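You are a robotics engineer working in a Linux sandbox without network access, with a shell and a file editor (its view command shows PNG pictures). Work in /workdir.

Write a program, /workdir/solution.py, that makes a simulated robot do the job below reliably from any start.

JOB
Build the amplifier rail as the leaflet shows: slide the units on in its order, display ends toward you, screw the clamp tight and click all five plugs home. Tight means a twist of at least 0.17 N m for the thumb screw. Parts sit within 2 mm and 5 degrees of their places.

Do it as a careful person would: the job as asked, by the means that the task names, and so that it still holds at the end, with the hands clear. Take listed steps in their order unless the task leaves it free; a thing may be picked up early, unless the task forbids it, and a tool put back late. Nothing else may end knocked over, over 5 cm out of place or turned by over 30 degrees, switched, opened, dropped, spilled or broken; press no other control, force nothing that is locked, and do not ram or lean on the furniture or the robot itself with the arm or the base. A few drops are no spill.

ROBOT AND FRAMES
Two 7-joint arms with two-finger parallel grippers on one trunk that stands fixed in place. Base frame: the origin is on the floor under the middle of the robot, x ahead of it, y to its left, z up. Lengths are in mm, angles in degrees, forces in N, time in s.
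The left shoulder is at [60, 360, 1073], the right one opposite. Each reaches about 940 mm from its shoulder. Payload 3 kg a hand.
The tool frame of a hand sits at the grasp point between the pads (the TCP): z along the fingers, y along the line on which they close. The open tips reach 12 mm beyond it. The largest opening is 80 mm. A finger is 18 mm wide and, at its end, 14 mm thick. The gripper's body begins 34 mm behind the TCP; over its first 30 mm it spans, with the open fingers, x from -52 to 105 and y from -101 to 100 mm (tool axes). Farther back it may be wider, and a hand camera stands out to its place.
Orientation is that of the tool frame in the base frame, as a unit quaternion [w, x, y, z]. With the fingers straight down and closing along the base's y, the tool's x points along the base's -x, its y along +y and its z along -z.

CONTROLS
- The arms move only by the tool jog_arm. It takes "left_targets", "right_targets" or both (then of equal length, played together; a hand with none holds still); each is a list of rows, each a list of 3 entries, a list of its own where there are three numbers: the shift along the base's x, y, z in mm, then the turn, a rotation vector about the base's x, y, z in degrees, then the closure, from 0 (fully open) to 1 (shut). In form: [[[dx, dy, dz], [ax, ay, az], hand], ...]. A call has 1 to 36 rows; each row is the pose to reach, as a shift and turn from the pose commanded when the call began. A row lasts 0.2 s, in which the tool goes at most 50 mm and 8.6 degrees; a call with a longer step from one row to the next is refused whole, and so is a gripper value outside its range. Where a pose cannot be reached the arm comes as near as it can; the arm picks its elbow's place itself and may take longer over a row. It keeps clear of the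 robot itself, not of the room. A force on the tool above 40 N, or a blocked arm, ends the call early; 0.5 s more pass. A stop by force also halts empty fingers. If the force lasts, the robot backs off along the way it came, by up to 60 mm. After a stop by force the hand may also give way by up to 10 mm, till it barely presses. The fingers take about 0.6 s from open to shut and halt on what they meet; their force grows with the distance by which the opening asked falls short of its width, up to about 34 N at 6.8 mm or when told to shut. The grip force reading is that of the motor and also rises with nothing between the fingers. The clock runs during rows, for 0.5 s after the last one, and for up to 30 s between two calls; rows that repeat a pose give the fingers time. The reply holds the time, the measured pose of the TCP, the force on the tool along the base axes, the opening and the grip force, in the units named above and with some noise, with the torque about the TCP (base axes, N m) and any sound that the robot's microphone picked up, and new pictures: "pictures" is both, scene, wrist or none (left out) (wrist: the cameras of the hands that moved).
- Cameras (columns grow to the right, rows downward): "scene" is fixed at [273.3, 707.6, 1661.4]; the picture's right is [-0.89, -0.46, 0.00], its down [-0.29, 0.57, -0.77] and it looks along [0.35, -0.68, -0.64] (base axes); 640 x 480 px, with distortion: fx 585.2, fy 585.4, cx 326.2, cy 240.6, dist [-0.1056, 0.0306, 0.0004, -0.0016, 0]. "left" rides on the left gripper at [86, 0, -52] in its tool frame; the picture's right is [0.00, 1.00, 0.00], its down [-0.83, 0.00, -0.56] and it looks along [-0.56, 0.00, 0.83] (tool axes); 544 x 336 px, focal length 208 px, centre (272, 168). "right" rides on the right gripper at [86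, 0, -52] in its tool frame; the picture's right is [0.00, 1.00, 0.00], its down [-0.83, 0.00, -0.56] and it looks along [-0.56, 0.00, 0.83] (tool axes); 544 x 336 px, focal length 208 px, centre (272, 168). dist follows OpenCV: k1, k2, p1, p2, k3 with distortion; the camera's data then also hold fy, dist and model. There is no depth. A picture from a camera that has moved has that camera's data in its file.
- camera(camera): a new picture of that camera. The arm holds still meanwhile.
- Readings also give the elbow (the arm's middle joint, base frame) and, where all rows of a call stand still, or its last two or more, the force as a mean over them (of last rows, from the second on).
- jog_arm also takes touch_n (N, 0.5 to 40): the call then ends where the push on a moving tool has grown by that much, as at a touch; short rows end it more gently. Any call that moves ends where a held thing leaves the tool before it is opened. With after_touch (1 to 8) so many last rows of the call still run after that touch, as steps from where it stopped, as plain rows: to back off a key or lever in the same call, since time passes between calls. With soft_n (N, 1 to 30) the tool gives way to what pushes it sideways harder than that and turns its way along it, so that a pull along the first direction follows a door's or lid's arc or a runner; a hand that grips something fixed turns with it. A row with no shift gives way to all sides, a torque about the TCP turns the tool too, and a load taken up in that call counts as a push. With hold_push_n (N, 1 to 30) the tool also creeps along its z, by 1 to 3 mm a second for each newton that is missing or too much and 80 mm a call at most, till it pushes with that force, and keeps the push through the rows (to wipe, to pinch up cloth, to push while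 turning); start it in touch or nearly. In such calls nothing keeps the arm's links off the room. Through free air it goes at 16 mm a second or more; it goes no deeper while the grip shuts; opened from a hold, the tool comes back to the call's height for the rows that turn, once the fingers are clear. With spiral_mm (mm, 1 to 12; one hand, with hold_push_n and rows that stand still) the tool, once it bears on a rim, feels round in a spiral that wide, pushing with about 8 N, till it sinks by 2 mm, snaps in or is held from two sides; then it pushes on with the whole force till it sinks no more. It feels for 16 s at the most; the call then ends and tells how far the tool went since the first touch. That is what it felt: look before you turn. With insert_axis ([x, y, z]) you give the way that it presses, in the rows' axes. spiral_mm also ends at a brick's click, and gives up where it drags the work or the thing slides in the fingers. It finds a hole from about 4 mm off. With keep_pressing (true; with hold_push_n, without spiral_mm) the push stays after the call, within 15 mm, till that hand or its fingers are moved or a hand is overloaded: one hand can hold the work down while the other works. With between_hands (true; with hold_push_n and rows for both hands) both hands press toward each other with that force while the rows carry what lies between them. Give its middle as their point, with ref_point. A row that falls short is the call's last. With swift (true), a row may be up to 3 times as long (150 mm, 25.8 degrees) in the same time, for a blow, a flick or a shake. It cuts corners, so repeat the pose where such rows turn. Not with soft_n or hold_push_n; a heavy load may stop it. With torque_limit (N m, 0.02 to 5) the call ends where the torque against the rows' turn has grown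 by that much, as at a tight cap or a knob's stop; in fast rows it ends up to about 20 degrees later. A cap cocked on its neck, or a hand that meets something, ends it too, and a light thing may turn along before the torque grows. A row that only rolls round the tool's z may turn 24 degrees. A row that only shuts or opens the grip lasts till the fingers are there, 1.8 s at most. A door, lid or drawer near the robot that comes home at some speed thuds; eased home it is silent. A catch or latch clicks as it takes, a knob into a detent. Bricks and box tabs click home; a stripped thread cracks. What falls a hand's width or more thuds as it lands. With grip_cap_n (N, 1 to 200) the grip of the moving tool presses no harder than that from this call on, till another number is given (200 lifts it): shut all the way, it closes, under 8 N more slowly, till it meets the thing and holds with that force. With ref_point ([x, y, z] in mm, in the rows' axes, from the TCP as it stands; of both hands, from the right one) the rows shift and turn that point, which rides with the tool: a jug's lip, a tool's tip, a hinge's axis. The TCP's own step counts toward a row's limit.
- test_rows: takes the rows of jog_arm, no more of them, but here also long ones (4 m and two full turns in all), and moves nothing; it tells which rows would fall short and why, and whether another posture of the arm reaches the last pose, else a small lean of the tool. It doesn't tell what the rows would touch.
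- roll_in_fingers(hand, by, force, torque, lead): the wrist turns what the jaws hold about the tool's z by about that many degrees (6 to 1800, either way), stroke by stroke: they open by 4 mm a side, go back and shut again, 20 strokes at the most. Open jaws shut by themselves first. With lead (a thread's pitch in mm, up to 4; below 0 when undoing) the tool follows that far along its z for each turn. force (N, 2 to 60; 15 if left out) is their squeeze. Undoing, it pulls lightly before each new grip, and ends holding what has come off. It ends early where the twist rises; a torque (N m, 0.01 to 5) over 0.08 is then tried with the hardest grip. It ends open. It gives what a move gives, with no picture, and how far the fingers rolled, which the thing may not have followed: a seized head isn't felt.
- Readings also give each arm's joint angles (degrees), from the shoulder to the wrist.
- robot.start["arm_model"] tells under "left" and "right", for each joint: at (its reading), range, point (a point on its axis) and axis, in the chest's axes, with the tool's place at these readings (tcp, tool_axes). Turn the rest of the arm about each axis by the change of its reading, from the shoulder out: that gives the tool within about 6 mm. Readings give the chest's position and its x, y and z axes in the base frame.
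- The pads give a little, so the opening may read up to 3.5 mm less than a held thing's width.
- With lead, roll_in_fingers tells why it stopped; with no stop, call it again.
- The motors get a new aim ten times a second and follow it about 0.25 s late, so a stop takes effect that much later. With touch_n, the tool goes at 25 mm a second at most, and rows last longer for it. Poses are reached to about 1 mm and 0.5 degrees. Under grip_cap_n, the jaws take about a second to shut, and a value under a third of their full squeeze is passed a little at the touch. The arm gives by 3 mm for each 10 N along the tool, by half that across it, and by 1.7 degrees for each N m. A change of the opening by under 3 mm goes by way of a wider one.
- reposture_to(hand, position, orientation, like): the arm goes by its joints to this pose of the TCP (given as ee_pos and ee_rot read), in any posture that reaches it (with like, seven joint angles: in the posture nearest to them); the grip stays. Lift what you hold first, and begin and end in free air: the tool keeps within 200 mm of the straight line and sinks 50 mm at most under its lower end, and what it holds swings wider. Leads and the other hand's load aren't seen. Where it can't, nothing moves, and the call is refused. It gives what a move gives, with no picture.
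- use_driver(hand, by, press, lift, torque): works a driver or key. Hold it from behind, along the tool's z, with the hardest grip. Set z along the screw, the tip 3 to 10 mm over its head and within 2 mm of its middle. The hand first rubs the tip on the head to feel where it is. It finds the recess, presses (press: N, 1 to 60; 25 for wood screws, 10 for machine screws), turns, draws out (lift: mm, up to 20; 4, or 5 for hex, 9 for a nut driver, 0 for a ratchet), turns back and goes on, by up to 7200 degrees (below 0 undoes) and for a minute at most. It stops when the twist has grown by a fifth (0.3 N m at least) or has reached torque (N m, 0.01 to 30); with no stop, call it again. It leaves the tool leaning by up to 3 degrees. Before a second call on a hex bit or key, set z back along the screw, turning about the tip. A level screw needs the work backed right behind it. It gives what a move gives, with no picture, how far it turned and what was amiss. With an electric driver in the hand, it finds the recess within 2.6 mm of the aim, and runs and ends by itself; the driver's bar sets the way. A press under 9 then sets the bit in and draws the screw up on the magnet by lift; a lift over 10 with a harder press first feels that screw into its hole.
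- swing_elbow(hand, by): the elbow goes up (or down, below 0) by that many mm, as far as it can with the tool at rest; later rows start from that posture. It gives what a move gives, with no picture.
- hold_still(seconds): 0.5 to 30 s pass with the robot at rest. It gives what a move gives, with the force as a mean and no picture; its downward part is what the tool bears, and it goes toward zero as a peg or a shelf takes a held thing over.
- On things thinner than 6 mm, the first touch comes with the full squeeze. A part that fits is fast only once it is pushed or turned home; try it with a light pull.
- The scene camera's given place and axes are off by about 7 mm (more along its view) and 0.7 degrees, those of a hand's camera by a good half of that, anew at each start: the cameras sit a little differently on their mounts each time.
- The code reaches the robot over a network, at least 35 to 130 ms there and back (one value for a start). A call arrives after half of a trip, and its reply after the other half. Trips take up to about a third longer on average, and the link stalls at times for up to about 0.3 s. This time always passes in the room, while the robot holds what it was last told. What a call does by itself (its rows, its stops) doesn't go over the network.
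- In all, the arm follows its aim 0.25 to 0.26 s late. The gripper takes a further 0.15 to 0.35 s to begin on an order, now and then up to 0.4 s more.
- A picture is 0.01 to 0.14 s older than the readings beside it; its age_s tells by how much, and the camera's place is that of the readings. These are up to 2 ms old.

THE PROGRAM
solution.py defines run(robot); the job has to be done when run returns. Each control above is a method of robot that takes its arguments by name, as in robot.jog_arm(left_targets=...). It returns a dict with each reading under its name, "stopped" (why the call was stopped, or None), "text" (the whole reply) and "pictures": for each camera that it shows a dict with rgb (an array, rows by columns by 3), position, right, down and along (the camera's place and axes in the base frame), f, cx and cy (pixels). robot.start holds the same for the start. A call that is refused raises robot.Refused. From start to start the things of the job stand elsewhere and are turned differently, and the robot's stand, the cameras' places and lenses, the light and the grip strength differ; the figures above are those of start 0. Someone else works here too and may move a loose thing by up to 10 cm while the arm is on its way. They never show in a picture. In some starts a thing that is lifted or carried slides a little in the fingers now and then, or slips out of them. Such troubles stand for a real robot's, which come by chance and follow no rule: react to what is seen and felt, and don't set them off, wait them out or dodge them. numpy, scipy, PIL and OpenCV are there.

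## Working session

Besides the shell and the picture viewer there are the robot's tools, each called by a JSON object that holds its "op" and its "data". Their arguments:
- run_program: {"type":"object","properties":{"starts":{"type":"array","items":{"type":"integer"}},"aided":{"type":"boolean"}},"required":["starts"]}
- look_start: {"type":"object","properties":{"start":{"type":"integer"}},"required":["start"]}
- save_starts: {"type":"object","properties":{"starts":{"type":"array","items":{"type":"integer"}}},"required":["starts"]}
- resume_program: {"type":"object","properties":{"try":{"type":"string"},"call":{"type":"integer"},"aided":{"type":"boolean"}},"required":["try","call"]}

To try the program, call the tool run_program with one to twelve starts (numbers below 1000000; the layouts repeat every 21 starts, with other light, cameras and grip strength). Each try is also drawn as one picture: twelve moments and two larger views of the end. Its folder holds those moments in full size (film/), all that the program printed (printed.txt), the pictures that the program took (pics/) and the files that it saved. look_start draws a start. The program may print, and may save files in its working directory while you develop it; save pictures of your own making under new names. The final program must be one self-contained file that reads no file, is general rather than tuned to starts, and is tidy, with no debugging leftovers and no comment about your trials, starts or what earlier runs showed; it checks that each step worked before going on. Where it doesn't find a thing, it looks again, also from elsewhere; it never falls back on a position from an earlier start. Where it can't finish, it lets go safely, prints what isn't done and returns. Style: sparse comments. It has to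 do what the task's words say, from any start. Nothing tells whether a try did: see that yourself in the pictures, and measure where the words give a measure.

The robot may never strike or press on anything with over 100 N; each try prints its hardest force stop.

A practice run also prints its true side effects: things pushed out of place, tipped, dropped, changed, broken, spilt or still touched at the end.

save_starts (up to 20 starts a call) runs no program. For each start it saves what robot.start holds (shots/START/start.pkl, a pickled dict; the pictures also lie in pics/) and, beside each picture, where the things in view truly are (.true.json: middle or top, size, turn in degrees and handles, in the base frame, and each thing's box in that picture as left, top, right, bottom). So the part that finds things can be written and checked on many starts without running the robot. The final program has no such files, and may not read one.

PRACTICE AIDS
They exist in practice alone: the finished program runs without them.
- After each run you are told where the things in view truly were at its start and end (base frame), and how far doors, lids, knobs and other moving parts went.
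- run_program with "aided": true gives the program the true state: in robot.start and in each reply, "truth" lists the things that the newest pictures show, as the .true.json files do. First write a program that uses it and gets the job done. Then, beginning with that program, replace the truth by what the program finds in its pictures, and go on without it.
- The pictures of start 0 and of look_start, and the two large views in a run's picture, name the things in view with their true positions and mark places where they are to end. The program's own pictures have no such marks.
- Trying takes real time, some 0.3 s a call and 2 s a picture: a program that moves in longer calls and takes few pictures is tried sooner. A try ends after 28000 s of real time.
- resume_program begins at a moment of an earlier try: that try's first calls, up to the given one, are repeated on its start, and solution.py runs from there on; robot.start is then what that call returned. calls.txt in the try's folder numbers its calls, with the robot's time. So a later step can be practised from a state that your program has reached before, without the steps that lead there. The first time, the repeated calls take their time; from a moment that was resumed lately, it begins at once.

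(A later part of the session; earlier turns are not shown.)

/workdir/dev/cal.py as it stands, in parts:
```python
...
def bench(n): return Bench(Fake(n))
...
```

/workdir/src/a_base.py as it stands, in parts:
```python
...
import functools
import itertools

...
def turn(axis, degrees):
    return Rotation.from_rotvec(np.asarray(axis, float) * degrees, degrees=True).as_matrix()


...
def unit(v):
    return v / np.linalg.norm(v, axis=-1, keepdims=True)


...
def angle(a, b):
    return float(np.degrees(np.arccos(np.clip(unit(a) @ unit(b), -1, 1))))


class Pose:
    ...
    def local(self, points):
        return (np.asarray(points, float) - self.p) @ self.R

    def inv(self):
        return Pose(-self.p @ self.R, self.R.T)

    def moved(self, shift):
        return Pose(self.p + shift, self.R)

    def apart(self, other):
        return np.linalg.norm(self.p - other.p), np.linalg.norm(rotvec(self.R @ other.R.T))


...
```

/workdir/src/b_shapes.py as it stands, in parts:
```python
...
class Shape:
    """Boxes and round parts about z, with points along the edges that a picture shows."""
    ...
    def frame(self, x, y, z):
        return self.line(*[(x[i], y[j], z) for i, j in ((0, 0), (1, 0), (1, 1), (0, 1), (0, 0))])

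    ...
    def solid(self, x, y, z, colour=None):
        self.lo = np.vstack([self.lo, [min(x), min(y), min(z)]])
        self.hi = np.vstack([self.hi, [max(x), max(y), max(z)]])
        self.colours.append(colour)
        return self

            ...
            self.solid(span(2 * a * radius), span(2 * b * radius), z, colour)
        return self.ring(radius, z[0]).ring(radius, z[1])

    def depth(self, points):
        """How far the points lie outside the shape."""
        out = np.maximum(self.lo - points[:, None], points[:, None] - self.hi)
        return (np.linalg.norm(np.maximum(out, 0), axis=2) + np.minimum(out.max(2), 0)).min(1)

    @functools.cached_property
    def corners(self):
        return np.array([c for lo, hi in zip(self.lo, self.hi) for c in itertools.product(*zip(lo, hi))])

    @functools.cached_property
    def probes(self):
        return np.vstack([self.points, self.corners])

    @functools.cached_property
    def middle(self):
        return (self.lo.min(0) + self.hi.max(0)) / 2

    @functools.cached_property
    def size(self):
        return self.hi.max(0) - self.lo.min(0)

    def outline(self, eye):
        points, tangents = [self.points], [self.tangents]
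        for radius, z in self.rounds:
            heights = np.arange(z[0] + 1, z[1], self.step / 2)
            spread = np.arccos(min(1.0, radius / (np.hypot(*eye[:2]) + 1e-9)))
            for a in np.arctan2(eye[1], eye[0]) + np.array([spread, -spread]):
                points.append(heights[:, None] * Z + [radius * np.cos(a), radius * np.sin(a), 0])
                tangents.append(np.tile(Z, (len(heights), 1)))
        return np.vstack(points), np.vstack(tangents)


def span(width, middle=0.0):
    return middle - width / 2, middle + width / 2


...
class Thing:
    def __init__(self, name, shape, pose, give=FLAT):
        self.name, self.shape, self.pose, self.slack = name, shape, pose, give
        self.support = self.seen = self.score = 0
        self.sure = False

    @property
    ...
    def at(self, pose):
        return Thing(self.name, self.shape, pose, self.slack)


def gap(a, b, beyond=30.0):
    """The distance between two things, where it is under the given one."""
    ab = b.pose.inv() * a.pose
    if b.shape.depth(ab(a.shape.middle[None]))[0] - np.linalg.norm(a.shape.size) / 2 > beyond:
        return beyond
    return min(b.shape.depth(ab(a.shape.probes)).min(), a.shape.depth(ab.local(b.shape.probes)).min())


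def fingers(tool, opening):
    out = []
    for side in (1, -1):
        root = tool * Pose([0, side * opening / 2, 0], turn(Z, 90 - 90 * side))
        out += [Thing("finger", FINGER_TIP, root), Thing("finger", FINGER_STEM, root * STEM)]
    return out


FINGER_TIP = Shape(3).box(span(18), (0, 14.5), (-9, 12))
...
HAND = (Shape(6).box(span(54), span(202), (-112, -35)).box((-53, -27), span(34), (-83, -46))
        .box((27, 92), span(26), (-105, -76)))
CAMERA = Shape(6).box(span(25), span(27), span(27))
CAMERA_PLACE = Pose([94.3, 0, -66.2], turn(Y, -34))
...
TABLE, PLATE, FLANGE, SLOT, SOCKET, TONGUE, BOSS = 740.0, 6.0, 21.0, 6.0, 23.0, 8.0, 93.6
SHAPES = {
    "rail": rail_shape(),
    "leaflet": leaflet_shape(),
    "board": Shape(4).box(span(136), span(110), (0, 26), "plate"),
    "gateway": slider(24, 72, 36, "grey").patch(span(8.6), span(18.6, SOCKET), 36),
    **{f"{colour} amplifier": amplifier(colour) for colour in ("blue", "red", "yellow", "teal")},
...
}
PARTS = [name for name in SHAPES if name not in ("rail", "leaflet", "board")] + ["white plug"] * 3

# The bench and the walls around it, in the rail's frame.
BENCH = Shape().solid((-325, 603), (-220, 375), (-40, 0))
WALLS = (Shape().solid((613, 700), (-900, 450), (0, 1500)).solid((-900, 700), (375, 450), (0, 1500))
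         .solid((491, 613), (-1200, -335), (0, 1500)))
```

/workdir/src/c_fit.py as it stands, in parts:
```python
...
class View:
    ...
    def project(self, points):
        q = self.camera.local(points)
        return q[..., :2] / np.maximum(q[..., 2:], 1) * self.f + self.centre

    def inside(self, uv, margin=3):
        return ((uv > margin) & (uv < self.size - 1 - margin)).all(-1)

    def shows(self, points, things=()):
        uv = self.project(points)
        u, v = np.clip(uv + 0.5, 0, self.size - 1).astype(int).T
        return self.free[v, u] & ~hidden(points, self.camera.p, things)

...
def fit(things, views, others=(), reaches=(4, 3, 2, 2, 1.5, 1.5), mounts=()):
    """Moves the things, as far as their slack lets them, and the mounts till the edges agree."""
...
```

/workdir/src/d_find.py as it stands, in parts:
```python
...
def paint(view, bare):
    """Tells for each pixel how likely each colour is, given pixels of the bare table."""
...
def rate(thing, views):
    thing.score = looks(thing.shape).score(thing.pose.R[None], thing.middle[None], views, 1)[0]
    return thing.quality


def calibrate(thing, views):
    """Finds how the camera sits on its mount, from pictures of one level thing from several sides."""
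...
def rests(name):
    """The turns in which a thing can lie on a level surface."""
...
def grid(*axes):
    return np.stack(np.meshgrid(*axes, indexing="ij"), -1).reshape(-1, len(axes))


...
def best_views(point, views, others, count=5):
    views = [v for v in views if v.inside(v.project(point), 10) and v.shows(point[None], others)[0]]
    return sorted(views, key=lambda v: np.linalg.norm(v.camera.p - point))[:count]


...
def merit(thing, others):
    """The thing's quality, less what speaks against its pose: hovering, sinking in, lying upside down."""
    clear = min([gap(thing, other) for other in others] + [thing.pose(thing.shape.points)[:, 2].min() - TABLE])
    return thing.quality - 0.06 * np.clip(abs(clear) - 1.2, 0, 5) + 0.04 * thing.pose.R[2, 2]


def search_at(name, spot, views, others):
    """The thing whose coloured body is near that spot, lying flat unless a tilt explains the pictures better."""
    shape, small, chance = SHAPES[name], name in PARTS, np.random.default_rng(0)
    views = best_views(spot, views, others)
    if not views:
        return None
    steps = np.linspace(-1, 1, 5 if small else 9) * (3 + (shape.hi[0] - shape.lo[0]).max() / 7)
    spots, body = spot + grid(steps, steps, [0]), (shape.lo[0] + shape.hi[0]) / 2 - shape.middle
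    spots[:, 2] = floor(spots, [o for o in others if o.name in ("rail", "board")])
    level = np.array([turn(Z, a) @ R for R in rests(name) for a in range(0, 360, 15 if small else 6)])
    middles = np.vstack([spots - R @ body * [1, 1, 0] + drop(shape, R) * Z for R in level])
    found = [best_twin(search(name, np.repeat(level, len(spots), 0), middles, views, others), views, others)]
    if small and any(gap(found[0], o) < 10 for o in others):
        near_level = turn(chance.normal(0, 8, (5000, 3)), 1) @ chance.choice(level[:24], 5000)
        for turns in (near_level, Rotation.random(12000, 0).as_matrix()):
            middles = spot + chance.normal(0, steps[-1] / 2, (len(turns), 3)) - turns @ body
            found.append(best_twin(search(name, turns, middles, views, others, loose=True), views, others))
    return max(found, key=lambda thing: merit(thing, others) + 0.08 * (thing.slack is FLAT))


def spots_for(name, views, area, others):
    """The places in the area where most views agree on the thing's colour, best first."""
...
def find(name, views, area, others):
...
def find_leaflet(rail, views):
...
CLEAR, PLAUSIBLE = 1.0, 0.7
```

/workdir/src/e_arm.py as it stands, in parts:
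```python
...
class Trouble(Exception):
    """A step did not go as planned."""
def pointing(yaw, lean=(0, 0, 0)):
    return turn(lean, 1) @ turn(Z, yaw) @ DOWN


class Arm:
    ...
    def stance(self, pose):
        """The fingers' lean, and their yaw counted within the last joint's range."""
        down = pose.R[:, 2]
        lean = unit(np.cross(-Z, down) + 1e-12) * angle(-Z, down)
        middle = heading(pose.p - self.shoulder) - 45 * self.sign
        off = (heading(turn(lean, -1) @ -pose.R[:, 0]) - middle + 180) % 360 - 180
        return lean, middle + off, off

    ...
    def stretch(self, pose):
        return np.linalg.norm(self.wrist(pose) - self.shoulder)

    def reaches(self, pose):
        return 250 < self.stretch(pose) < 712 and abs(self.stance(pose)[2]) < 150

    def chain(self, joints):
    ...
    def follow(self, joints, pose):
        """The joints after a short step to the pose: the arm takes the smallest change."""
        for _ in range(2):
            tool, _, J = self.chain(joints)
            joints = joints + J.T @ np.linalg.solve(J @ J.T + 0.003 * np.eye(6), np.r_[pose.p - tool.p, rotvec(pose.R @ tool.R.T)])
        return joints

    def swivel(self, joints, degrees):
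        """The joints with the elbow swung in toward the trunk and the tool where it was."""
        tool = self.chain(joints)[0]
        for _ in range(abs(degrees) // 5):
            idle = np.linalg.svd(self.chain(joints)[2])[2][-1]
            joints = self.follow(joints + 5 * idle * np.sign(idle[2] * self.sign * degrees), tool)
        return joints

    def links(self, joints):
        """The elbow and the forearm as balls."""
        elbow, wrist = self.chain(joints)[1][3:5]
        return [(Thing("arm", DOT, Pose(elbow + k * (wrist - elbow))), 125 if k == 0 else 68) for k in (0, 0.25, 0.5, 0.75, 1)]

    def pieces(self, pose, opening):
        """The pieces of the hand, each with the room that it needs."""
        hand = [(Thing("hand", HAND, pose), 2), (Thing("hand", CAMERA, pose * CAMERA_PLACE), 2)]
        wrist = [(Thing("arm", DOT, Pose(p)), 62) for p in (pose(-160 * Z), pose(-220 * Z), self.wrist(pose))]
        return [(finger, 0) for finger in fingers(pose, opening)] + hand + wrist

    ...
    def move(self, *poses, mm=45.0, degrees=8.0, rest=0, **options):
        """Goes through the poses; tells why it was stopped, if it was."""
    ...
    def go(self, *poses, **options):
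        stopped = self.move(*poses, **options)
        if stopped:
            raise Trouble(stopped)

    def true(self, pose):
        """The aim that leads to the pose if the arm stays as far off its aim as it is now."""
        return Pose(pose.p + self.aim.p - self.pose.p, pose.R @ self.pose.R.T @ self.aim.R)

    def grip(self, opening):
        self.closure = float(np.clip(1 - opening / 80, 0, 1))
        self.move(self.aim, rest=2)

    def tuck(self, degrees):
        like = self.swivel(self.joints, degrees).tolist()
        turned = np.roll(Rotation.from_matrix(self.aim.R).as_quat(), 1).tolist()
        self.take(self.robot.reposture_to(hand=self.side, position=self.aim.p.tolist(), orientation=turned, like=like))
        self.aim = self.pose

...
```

```bash
cd /workdir; python - <<'E'
def sub(f,a,b):
    s=open(f).read(); assert a in s,(f,a); open(f,'w').write(s.replace(a,b,1))
sub('src/d_find.py','''    steps = np.linspace(-1, 1, 5 if small else 9) * (3 + (shape.hi[0] - shape.lo[0]).max() / 7)
''','''    extent = (shape.hi[0] - shape.lo[0]).max()
    steps = np.linspace(-1, 1, 5) * (3 + extent / 7) if small else np.linspace(-1, 1, 15) * extent / 3.5
''')
sub('src/d_find.py','if small and any(gap(found[0], o) < 10 for o in others):','if small and merit(found[0], others) < 1.25 and any(gap(found[0], o) < 10 for o in others):')
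sub('src/b_shapes.py','''        self.support = self.seen = self.score = 0
        self.sure = False
''','''        self.support = self.seen = self.score = self.sightings = 0
''')
sub('src/b_shapes.py','''# The bench and the walls around it, in the rail's frame.
''','''# The bench, the walls around it and the room that the assembly takes, in the rail's frame.
LANE = (Shape(6).solid((0, 168), span(76), (PLATE + 1, 72)).solid((-4, 168), span(116), (27, 72))
        .solid((84, 168), span(96), (17, 27)))
''')
sub('src/b_shapes.py','''PARTS = [name for name in SHAPES if name not in ("rail", "leaflet", "board")] + ["white plug"] * 3
''','''PARTS = [name for name in SHAPES if name not in ("rail", "leaflet", "board")] + ["white plug"] * 3
SLIDERS = {"gateway": 12, "blue amplifier": 30, "red amplifier": 42, "yellow amplifier": 54, "teal amplifier": 66,
           "end unit": 78, "clamp": 93}
''')
sub('src/b_shapes.py','''    ab = b.pose.inv() * a.pose
    if b.shape.depth(ab(a.shape.middle[None]))[0] - np.linalg.norm(a.shape.size) / 2 > beyond:
        return beyond
''','''    if b.shape.depth(b.pose.local(a.middle[None]))[0] - a.shape.radius > beyond:
        return beyond
    ab = b.pose.inv() * a.pose
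''')
sub('src/b_shapes.py','''    def outline(self, eye):''','''    @functools.cached_property
    def radius(self):
        return np.linalg.norm(self.size) / 2

    def outline(self, eye):''')
sub('src/e_arm.py','''        return 250 < self.stretch(pose) < 712 and abs(self.stance(pose)[2]) < 150
''','''        return pose.R[2, 2] < -0.5 and 250 < self.stretch(pose) < 712 and abs(self.stance(pose)[2]) < 158
''')
sub('src/e_arm.py','''    def grip(self, opening):
        self.closure = float(np.clip(1 - opening / 80, 0, 1))
        self.move(self.aim, rest=2)
''','''    def settle(self, pose):
        self.go(self.true(pose), mm=5, rest=1, touch_n=6)
        for _ in range(2):
            if self.pose.apart(pose)[0] > 0.4:
                self.go(self.true(pose), rest=1)

    def grip(self, opening):
        self.closure = float(np.clip(1 - opening / 80, 0, 1))
        self.move(self.aim, rest=2)

    def holding(self):
        return bool(self.load) and self.closure == 1 and -4.5 < self.opening - self.hold.width < 1.5

    def load_pose(self):
        return self.pose * self.hold.pose.inv()
''')
E
cat > src/f_plan.py <<'E'


# ---------------------------------------------------------------- room and grips

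EXTRA_ROOM = {"leaflet": 8, "walls": 12}
MARGINS = (4, 2, 0.5)
PAD = grid(np.linspace(-8, 8, 9), [0], np.linspace(-5.5, 11, 9))
HULL = np.vstack([FINGER_TIP.corners * [1, 0, 1], HAND.corners, CAMERA_PLACE(CAMERA.corners)])
HULL_ROOM = np.where(np.arange(len(HULL)) < 8, 1.3, 4.0)


def in_the_way(pieces, things, margin):
    """The first of the things that leaves one of the pieces too little room."""
    middles = np.array([piece.middle for piece, _ in pieces])
    radii, rooms = np.array([(piece.shape.radius, room + margin) for piece, room in pieces]).T
    for thing in things:
        needs = rooms + EXTRA_ROOM.get(thing.name, 0)
        for i in np.flatnonzero(thing.shape.depth(thing.pose.local(middles)) - radii < needs):
            if gap(pieces[i][0], thing, needs[i] + 1) < needs[i]:
                return thing
    return None


def fits(arm, tool, opening, things, margin):
    """Tells whether the hand can stand there, with that margin to its sides."""
    return (arm.reaches(tool) and not in_the_way(arm.pieces(tool.moved(3 * Z), opening), things, margin)
            and not in_the_way(arm.pieces(tool, opening), things, min(margin, 0.5)))


def headroom(R):
    """How high over a level surface the tool has to stay when it is turned like this."""
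    return (HULL_ROOM - HULL @ R[2]).max()


class Grip:
    """The tool's pose in a part's frame, and the width between the pads."""

    def __init__(self, pose, width, cost=0.0):
        self.pose, self.width, self.cost = pose, width, cost

    def opening(self, margin):
        return min(80.0, self.width + 2 * max(margin, 1) + 3)

    def fits(self, arm, pose, things, margin):
        return fits(arm, pose * self.pose, self.opening(margin), things, margin)


def blocks(part):
    """The blocks of a part that pads can pinch, with the axes to close along."""
    if part.name == "screw":
        return [(np.array([-3, -12, 44]), np.array([3, 12, 58]), [1]), (np.array([-3, -6, 22]), np.array([3, 6, 42]), [1])]
    return [(part.shape.lo[0], part.shape.hi[0], [0, 1, 2])]


def grips(part):
    """All ways to pinch the part where it lies, the safest first."""
    out, base = [], part.pose(part.shape.points)[:, 2].min()
    for lo, hi, axes in blocks(part):
        middle, half = part.pose((lo + hi) / 2), (hi - lo) / 2
        for axis in axes:
            closing = part.pose.R[:, axis]
            if abs(closing[2]) > 0.65:
                continue
            along = unit(np.cross(closing, Z))
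            up = np.cross(along, closing)
            shifts = np.linspace(-1, 1, 9) * (np.abs(along @ part.pose.R) @ half + 7)
            for lean, side in itertools.product((0, -15, 15, -30, 30, -40, 40, -45, 45, -50, 50, -55, 55), (1, -1)):
                down = turn(closing, lean) @ -up
                R = np.array([np.cross(side * closing, down), side * closing, down]).T
                lowest = max(3.0, (base + headroom(R) - middle[2]) / up[2])
                spots = middle + grid(shifts, lowest + np.array([0, 3, 7, 12])) @ [along, up]
                pads = part.pose.local(spots[:, None] + PAD @ R.T)
                touch = ((pads > lo) & (pads < hi)).all(2)
                for spot, pad, on in zip(spots, pads, touch):
                    if on.sum() >= 10 and not (part.name == "screw" and hi[1] < 12 and abs(lean) > 15):
                        lever = np.linalg.norm(pad[on].mean(0) - (lo + hi) / 2)
                        cost = 25 / on.sum() + lever / 20 + (lean / 45) ** 2
                        out.append(Grip(part.pose.inv() * Pose(spot, R), 2 * half[axis], cost))
    return [grip for grip in sorted(out, key=lambda grip: grip.cost) if clears(grip, part)]


def clears(grip, part):
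    """Tells whether the part stays out of the hand's body and, where it is wider than the grip, of the fingers."""
    points = grip.pose.local(part.shape.points)
    between = (np.abs(points[:, 0]) < 11) & (points[:, 2] < 13)
    return points[:, 2].min() > -30 and np.abs(points[between, 1]).max() < grip.width / 2 + 0.5


def mounting_grips(name):
    """The grips with which a part can be put in its place."""
    if name == "screw":
        ways = [([-3.4, 0, 51.7], lean) for lean in (-34, -28)]
    elif "plug" in name:
        ways = [([x, 0, 22.5], lean) for lean in (0, -10, 10) for x in (-5, 5)]
    elif name == "clamp":
        ways = [([x, 0, 17], lean) for lean in (0, -10, 10) for x in (-3, 3)]
    else:
        ways = [([0 if name == "gateway" else 5, 0, 27], lean) for lean in (0, 10)]
    width = SHAPES[name].size[1]
    return [Grip(Pose(spot, turn(Y, lean) @ pointing(yaw)), width) for spot, lean in ways for yaw in (180, 0)]


def askew(name, R):
    """How far a part is turned out of the rest from which it gets mounted."""
    return angle(R[2], rests(name)[0][2])


class Place:
    """Where a part belongs in the rail's frame, and the straight way by which it gets there."""

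    def __init__(self, name, x, base):
        self.name, self.base = name, base
        if name in SLIDERS:
            self.home, self.out, self.length = np.array([x, 0, SEAT]), X, SET_ON - x
        elif name == "screw":
            self.home, self.out, self.length = np.array([x, 0, 12.6]), Z, 22.4
        else:
            self.home, self.out, self.length = np.array([x, SOCKET, SEAT + 36 - TONGUE]), Z, TONGUE
        self.yaws = range(0, 360, 30) if name == "screw" else (0, 180) if "plug" in name or name == "clamp" else (0,)
        self.released = 6.4 if name == "screw" else 0

    def pose(self, out=0.0, yaw=0.0):
        return Pose(self.home + out * self.out, turn(Z, yaw))

    def __str__(self):
        return f"{self.name} in the {self.base}" if self.base != "rail" else f"{self.name} on the rail"


SEAT, SET_ON = FLANGE - SLOT, 146.0
PLACES = ([Place(name, x, "rail") for name, x in SLIDERS.items()] + [Place("screw", BOSS, "clamp")]
          + [Place("white plug", x, name) for name, x in reversed(SLIDERS.items()) if "amplifier" in name]
          + [Place("green plug", SLIDERS["gateway"], "gateway")])
E
cat > src/g_bench.py <<'E'


# ---------------------------------------------------------------- the bench

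# Where each hand looks from, in the rail's frame: x, y and yaw.
TOUR = {
    "right": [(120, 10, 240), (340, -40, 230), (300, -140, 70), (420, -70, 100), (440, 70, 90), (300, 50, 30), (60, -120, 60)],
    "left": [(-30, -130, 70), (-120, -20, -10), (-200, -60, -80), (-230, 40, 70), (-200, -130, 100), (-70, -90, 140)],
}


class Bench:
    """What is known about the things on the bench, and the moves that find out more."""

    def __init__(self, robot):
        self.robot, self.left, self.right = robot, Arm(robot, "left"), Arm(robot, "right")
        self.rail, self.room, self.fittings, self.mounted, self.loose = None, [], [], [], []
        self.chance = np.random.default_rng(0)

    @property
    def things(self):
        return self.fittings + self.mounted + self.loose

    def around(self, *but):
        return [thing for thing in self.things + self.room if thing not in but]

    def missing(self):
        known = self.mounted + self.loose + [arm.load for arm in (self.left, self.right) if arm.load]
        return list((Counter(PARTS) - Counter(thing.name for thing in known)).elements())

    # moving

    def swing_for(self, arm, way):
        """How far the elbow has to be swung in for the arm to pass along the way; None if nothing helps."""
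        tall = [thing for thing in self.around() if thing.name in ("leaflet", "walls")]
        steps = arm.steps(way[1:], 40, 10, way[0])
        for pose in steps:
            load = [(arm.load.at(pose * arm.hold.pose.inv()), 0)] if arm.load else []
            if arm.stretch(pose) > 716 or in_the_way(arm.pieces(pose, arm.opening) + load, tall, -3):
                return None
        first, limits = arm.joints, np.array(arm.model["range"]) + [3, -3]
        for pose in arm.steps(way[:1]):
            first = arm.follow(first, pose)
        for swing in (0, 35, 70, 105, -35, -70):
            joints = arm.swivel(first, swing)
            for pose in steps:
                before, joints = joints, arm.follow(joints, pose)
                beyond = np.maximum(limits[:, 0] - joints, joints - limits[:, 1]).max()
                if beyond > 0 or np.abs(joints - before).max() > 35 or in_the_way(arm.links(joints), tall + self.room[:1], 0):
                    break
            else:
                return swing
        return None

    def route(self, arm, goal, onward=()):
        """A way up over everything, across and down that keeps off the leaflet and the walls, and its swing."""
        tops = [thing.pose(thing.shape.corners)[:, 2].max() for thing in self.things if thing.name != "leaflet"]
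        hull = np.vstack([HULL, arm.hold.pose.local(arm.load.shape.corners)]) if arm.load else HULL
        hang = max(-(hull @ pose.R[2]).min() for pose in arm.steps([goal], 1000, 15) + [arm.aim])
        height = max(tops + [TABLE + (85 if self.missing() else 45)]) + 12 + hang
        up, over = (Pose([*pose.p[:2], max(height, pose.p[2])], pose.R) for pose in (arm.aim, goal))
        ways = [[up, over, goal]]
        for lo, hi in (((-150, -150, 130), (400, 20, 300)), ((0, -150, 130), (300, -60, 300))) if self.rail else ():
            inner = [Pose(self.rail.pose(np.clip(self.rail.pose.local(end.p), lo, hi)), end.R) for end in (up, over)]
            ways.append([up, *inner, over, goal])
        for way in ways:
            swing = self.swing_for(arm, way + list(onward))
            if swing is not None:
                return way, swing
        return None

    def travel(self, arm, goal, short=0.0, onward=(), opening=None):
        """Goes to the goal, or stays that much above it."""
        other = self.left if arm is self.right else self.right
        if goal is not arm.home and other.aim.apart(other.home)[0] > 40:
            self.travel(other, other.home)
        way, swing = self.route(arm, goal, onward) or ([], 0)
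        if not way:
            raise Trouble("no free way for the arm")
        if swing or opening:
            arm.go(way[0].moved(20 * Z * bool(swing)))
            arm.closure = 1 - opening / 80 if opening else arm.closure
        for _ in range(abs(swing) // 35):
            arm.tuck(35 * np.sign(swing))
        over = way[-2].moved(max(0, goal.p[2] + short - way[-2].p[2]) * Z)
        arm.go(*way[bool(swing):-2], over, goal.moved(short * Z), mm=30 if arm.load else 45, rest=1)

    # looking

    def look(self, arm):
        view = arm.look()
        bare = grid(np.arange(-310, 590, 8), np.arange(-210, 200, 8), [0.2])
        bare = self.rail.pose(bare) if self.rail else grid(np.arange(560, 850, 8), np.arange(-500, 200, 8), [TABLE])
        bare = bare[view.shows(bare)]
        bare = bare[view.shows(bare, self.things)]
        if len(bare) < 20:
            raise Trouble("the bench is not in view")
        paint(view, view.project(bare))
        if self.rail:
            ground = self.rail.pose.local(view.ground())
            view.on_bench = ((ground > BENCH.lo + 6) & (ground < BENCH.hi - 6))[..., :2].all(2)
        return view

    def look_from(self, arm, pose, jitter=0.0):
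        pose = Pose(pose.p + self.chance.uniform(-jitter, jitter, 3), turn(Z, self.chance.uniform(-jitter, jitter)) @ pose.R)
        while arm.stretch(pose) > 700:
            pose = pose.moved(10 * unit((arm.shoulder - pose.p) * [1, 1, 0]))
        if not self.route(arm, pose):
            return []
        self.travel(arm, pose, opening=80)
        return [self.look(arm)]

    def tour(self, arm, jitter=0.0):
        poses = [self.rail.pose * Pose([x, y, 160], pointing(yaw)) for x, y, yaw in TOUR[arm.side]]
        return [view for pose in poses for view in self.look_from(arm, pose, jitter)]

    def views_of(self, target, count=3, height=150):
        """Pictures of a spot from different sides."""
        arm = self.right if self.rail.pose.local(target)[0] > -110 else self.left
        options, yaws, views = [], [], []
        for yaw in np.arange(0, 360, 30) + self.chance.uniform(0, 30):
            for back in range(0, 300, 25):
                inward = unit((arm.shoulder - target) * [1, 1, 0] + 400 * arm.sign * -Y)
                pose = Pose(np.r_[target[:2], TABLE + height] + back * inward, pointing(yaw))
                x, y, z = (pose * arm.lens).local(target)
                if abs(x) < 0.9 * z and -0.55 * z < y < 0.4 * z and fits(arm, pose, 80, self.around(), 10):
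                    options.append((back, arm.stance(pose)[1], pose))
                    break

        def drawback(option):
            back, yaw, _ = option
            return back + sum(max(0, 80 - abs(yaw - used)) * 3 for used in yaws) + 0.2 * abs(yaw - arm.stance(arm.aim)[1])

        while options and len(views) < count:
            _, yaw, pose = options.pop(np.argmin([drawback(option) for option in options]))
            views += self.look_from(arm, pose)
            yaws.append(yaw)
        return views

    # finding

    def find_rail(self, jitter):
        self.rail, self.right.mount[:] = None, 0
        self.travel(self.left, self.left.home)
        poses = [Pose([x, y, TABLE + 165], pointing(yaw)) for x, y, yaw in ((600, -220, 0), (690, -70, -70), (690, -180, 80))]
        views = [view for pose in poses for view in self.look_from(self.right, pose, jitter)]
        for spot in spots_for("rail", views, ((560, 950), (-500, 200)), [])[:5]:
            rail = search_at("rail", spot, views, [])
            if rail and calibrate(rail, views) > CLEAR:
                self.rail, self.fittings = rail, [rail]
                self.room = [Thing("bench", BENCH, rail.pose), Thing("walls", WALLS, rail.pose)]
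                return views
            self.right.mount[:] = 0
        raise Trouble("the rail was not found")

    def survey(self, jitter):
        views, more = self.find_rail(jitter) + self.tour(self.right, jitter), self.tour(self.left, jitter)
        with_rail = [view for view in more if view.inside(view.project(self.rail.middle))]
        if len(with_rail) < 2 or calibrate(self.rail.at(self.rail.pose), with_rail) < PLAUSIBLE:
            raise Trouble("the left camera does not show the rail")
        views += more
        self.fittings.append(find_leaflet(self.rail, views))
        board = find("board", views, self.area(), self.fittings)
        if not board or self.fittings[-1].support < 0.25:
            raise Trouble("the leaflet or the plug board was not found")
        self.fittings.append(board)
        self.take_stock(views, self.area())

    def area(self, middle=None, radius=150):
        corners = self.rail.pose(BENCH.corners)
        lo, hi = corners.min(0) + 10, corners.max(0) - 10
        if middle is not None:
            lo, hi = np.maximum(lo, middle - radius), np.minimum(hi, middle + radius)
        return np.c_[lo, hi][:2]

    def take_stock(self, views, area):
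        """Forgets the loose parts that the pictures do not bear out, and looks for the missing ones."""
        for part in self.loose[:]:
            near = best_views(part.middle, views, [thing for thing in self.things if thing is not part])
            if len(near) > 1 and (np.abs(part.middle[:2] - area.mean(1)) < np.ptp(area, axis=1) / 2).all():
                again = part.at(part.pose)
                fit([again], near, [thing for thing in self.things if thing is not part], (3, 2, 1.5))
                if rate(again, near) < 0.9:
                    self.loose.remove(part)
        for name in self.missing():
            part = find(name, views, area, self.things)
            if part:
                self.loose.append(part)

    def look_for(self, name, last_seen=None):
        """Looks around the spot where a part was last seen, then all over the bench."""
        if last_seen is not None:
            self.take_stock(self.views_of(last_seen), self.area(last_seen))
        for jitter in (10, 25):
            if name in self.missing():
                self.take_stock(self.tour(self.right, jitter) + self.tour(self.left, jitter), self.area())
E
sed -i 's/^import itertools$/import itertools\nfrom collections import Counter/' src/a_base.py
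```

```text
(no output)
```

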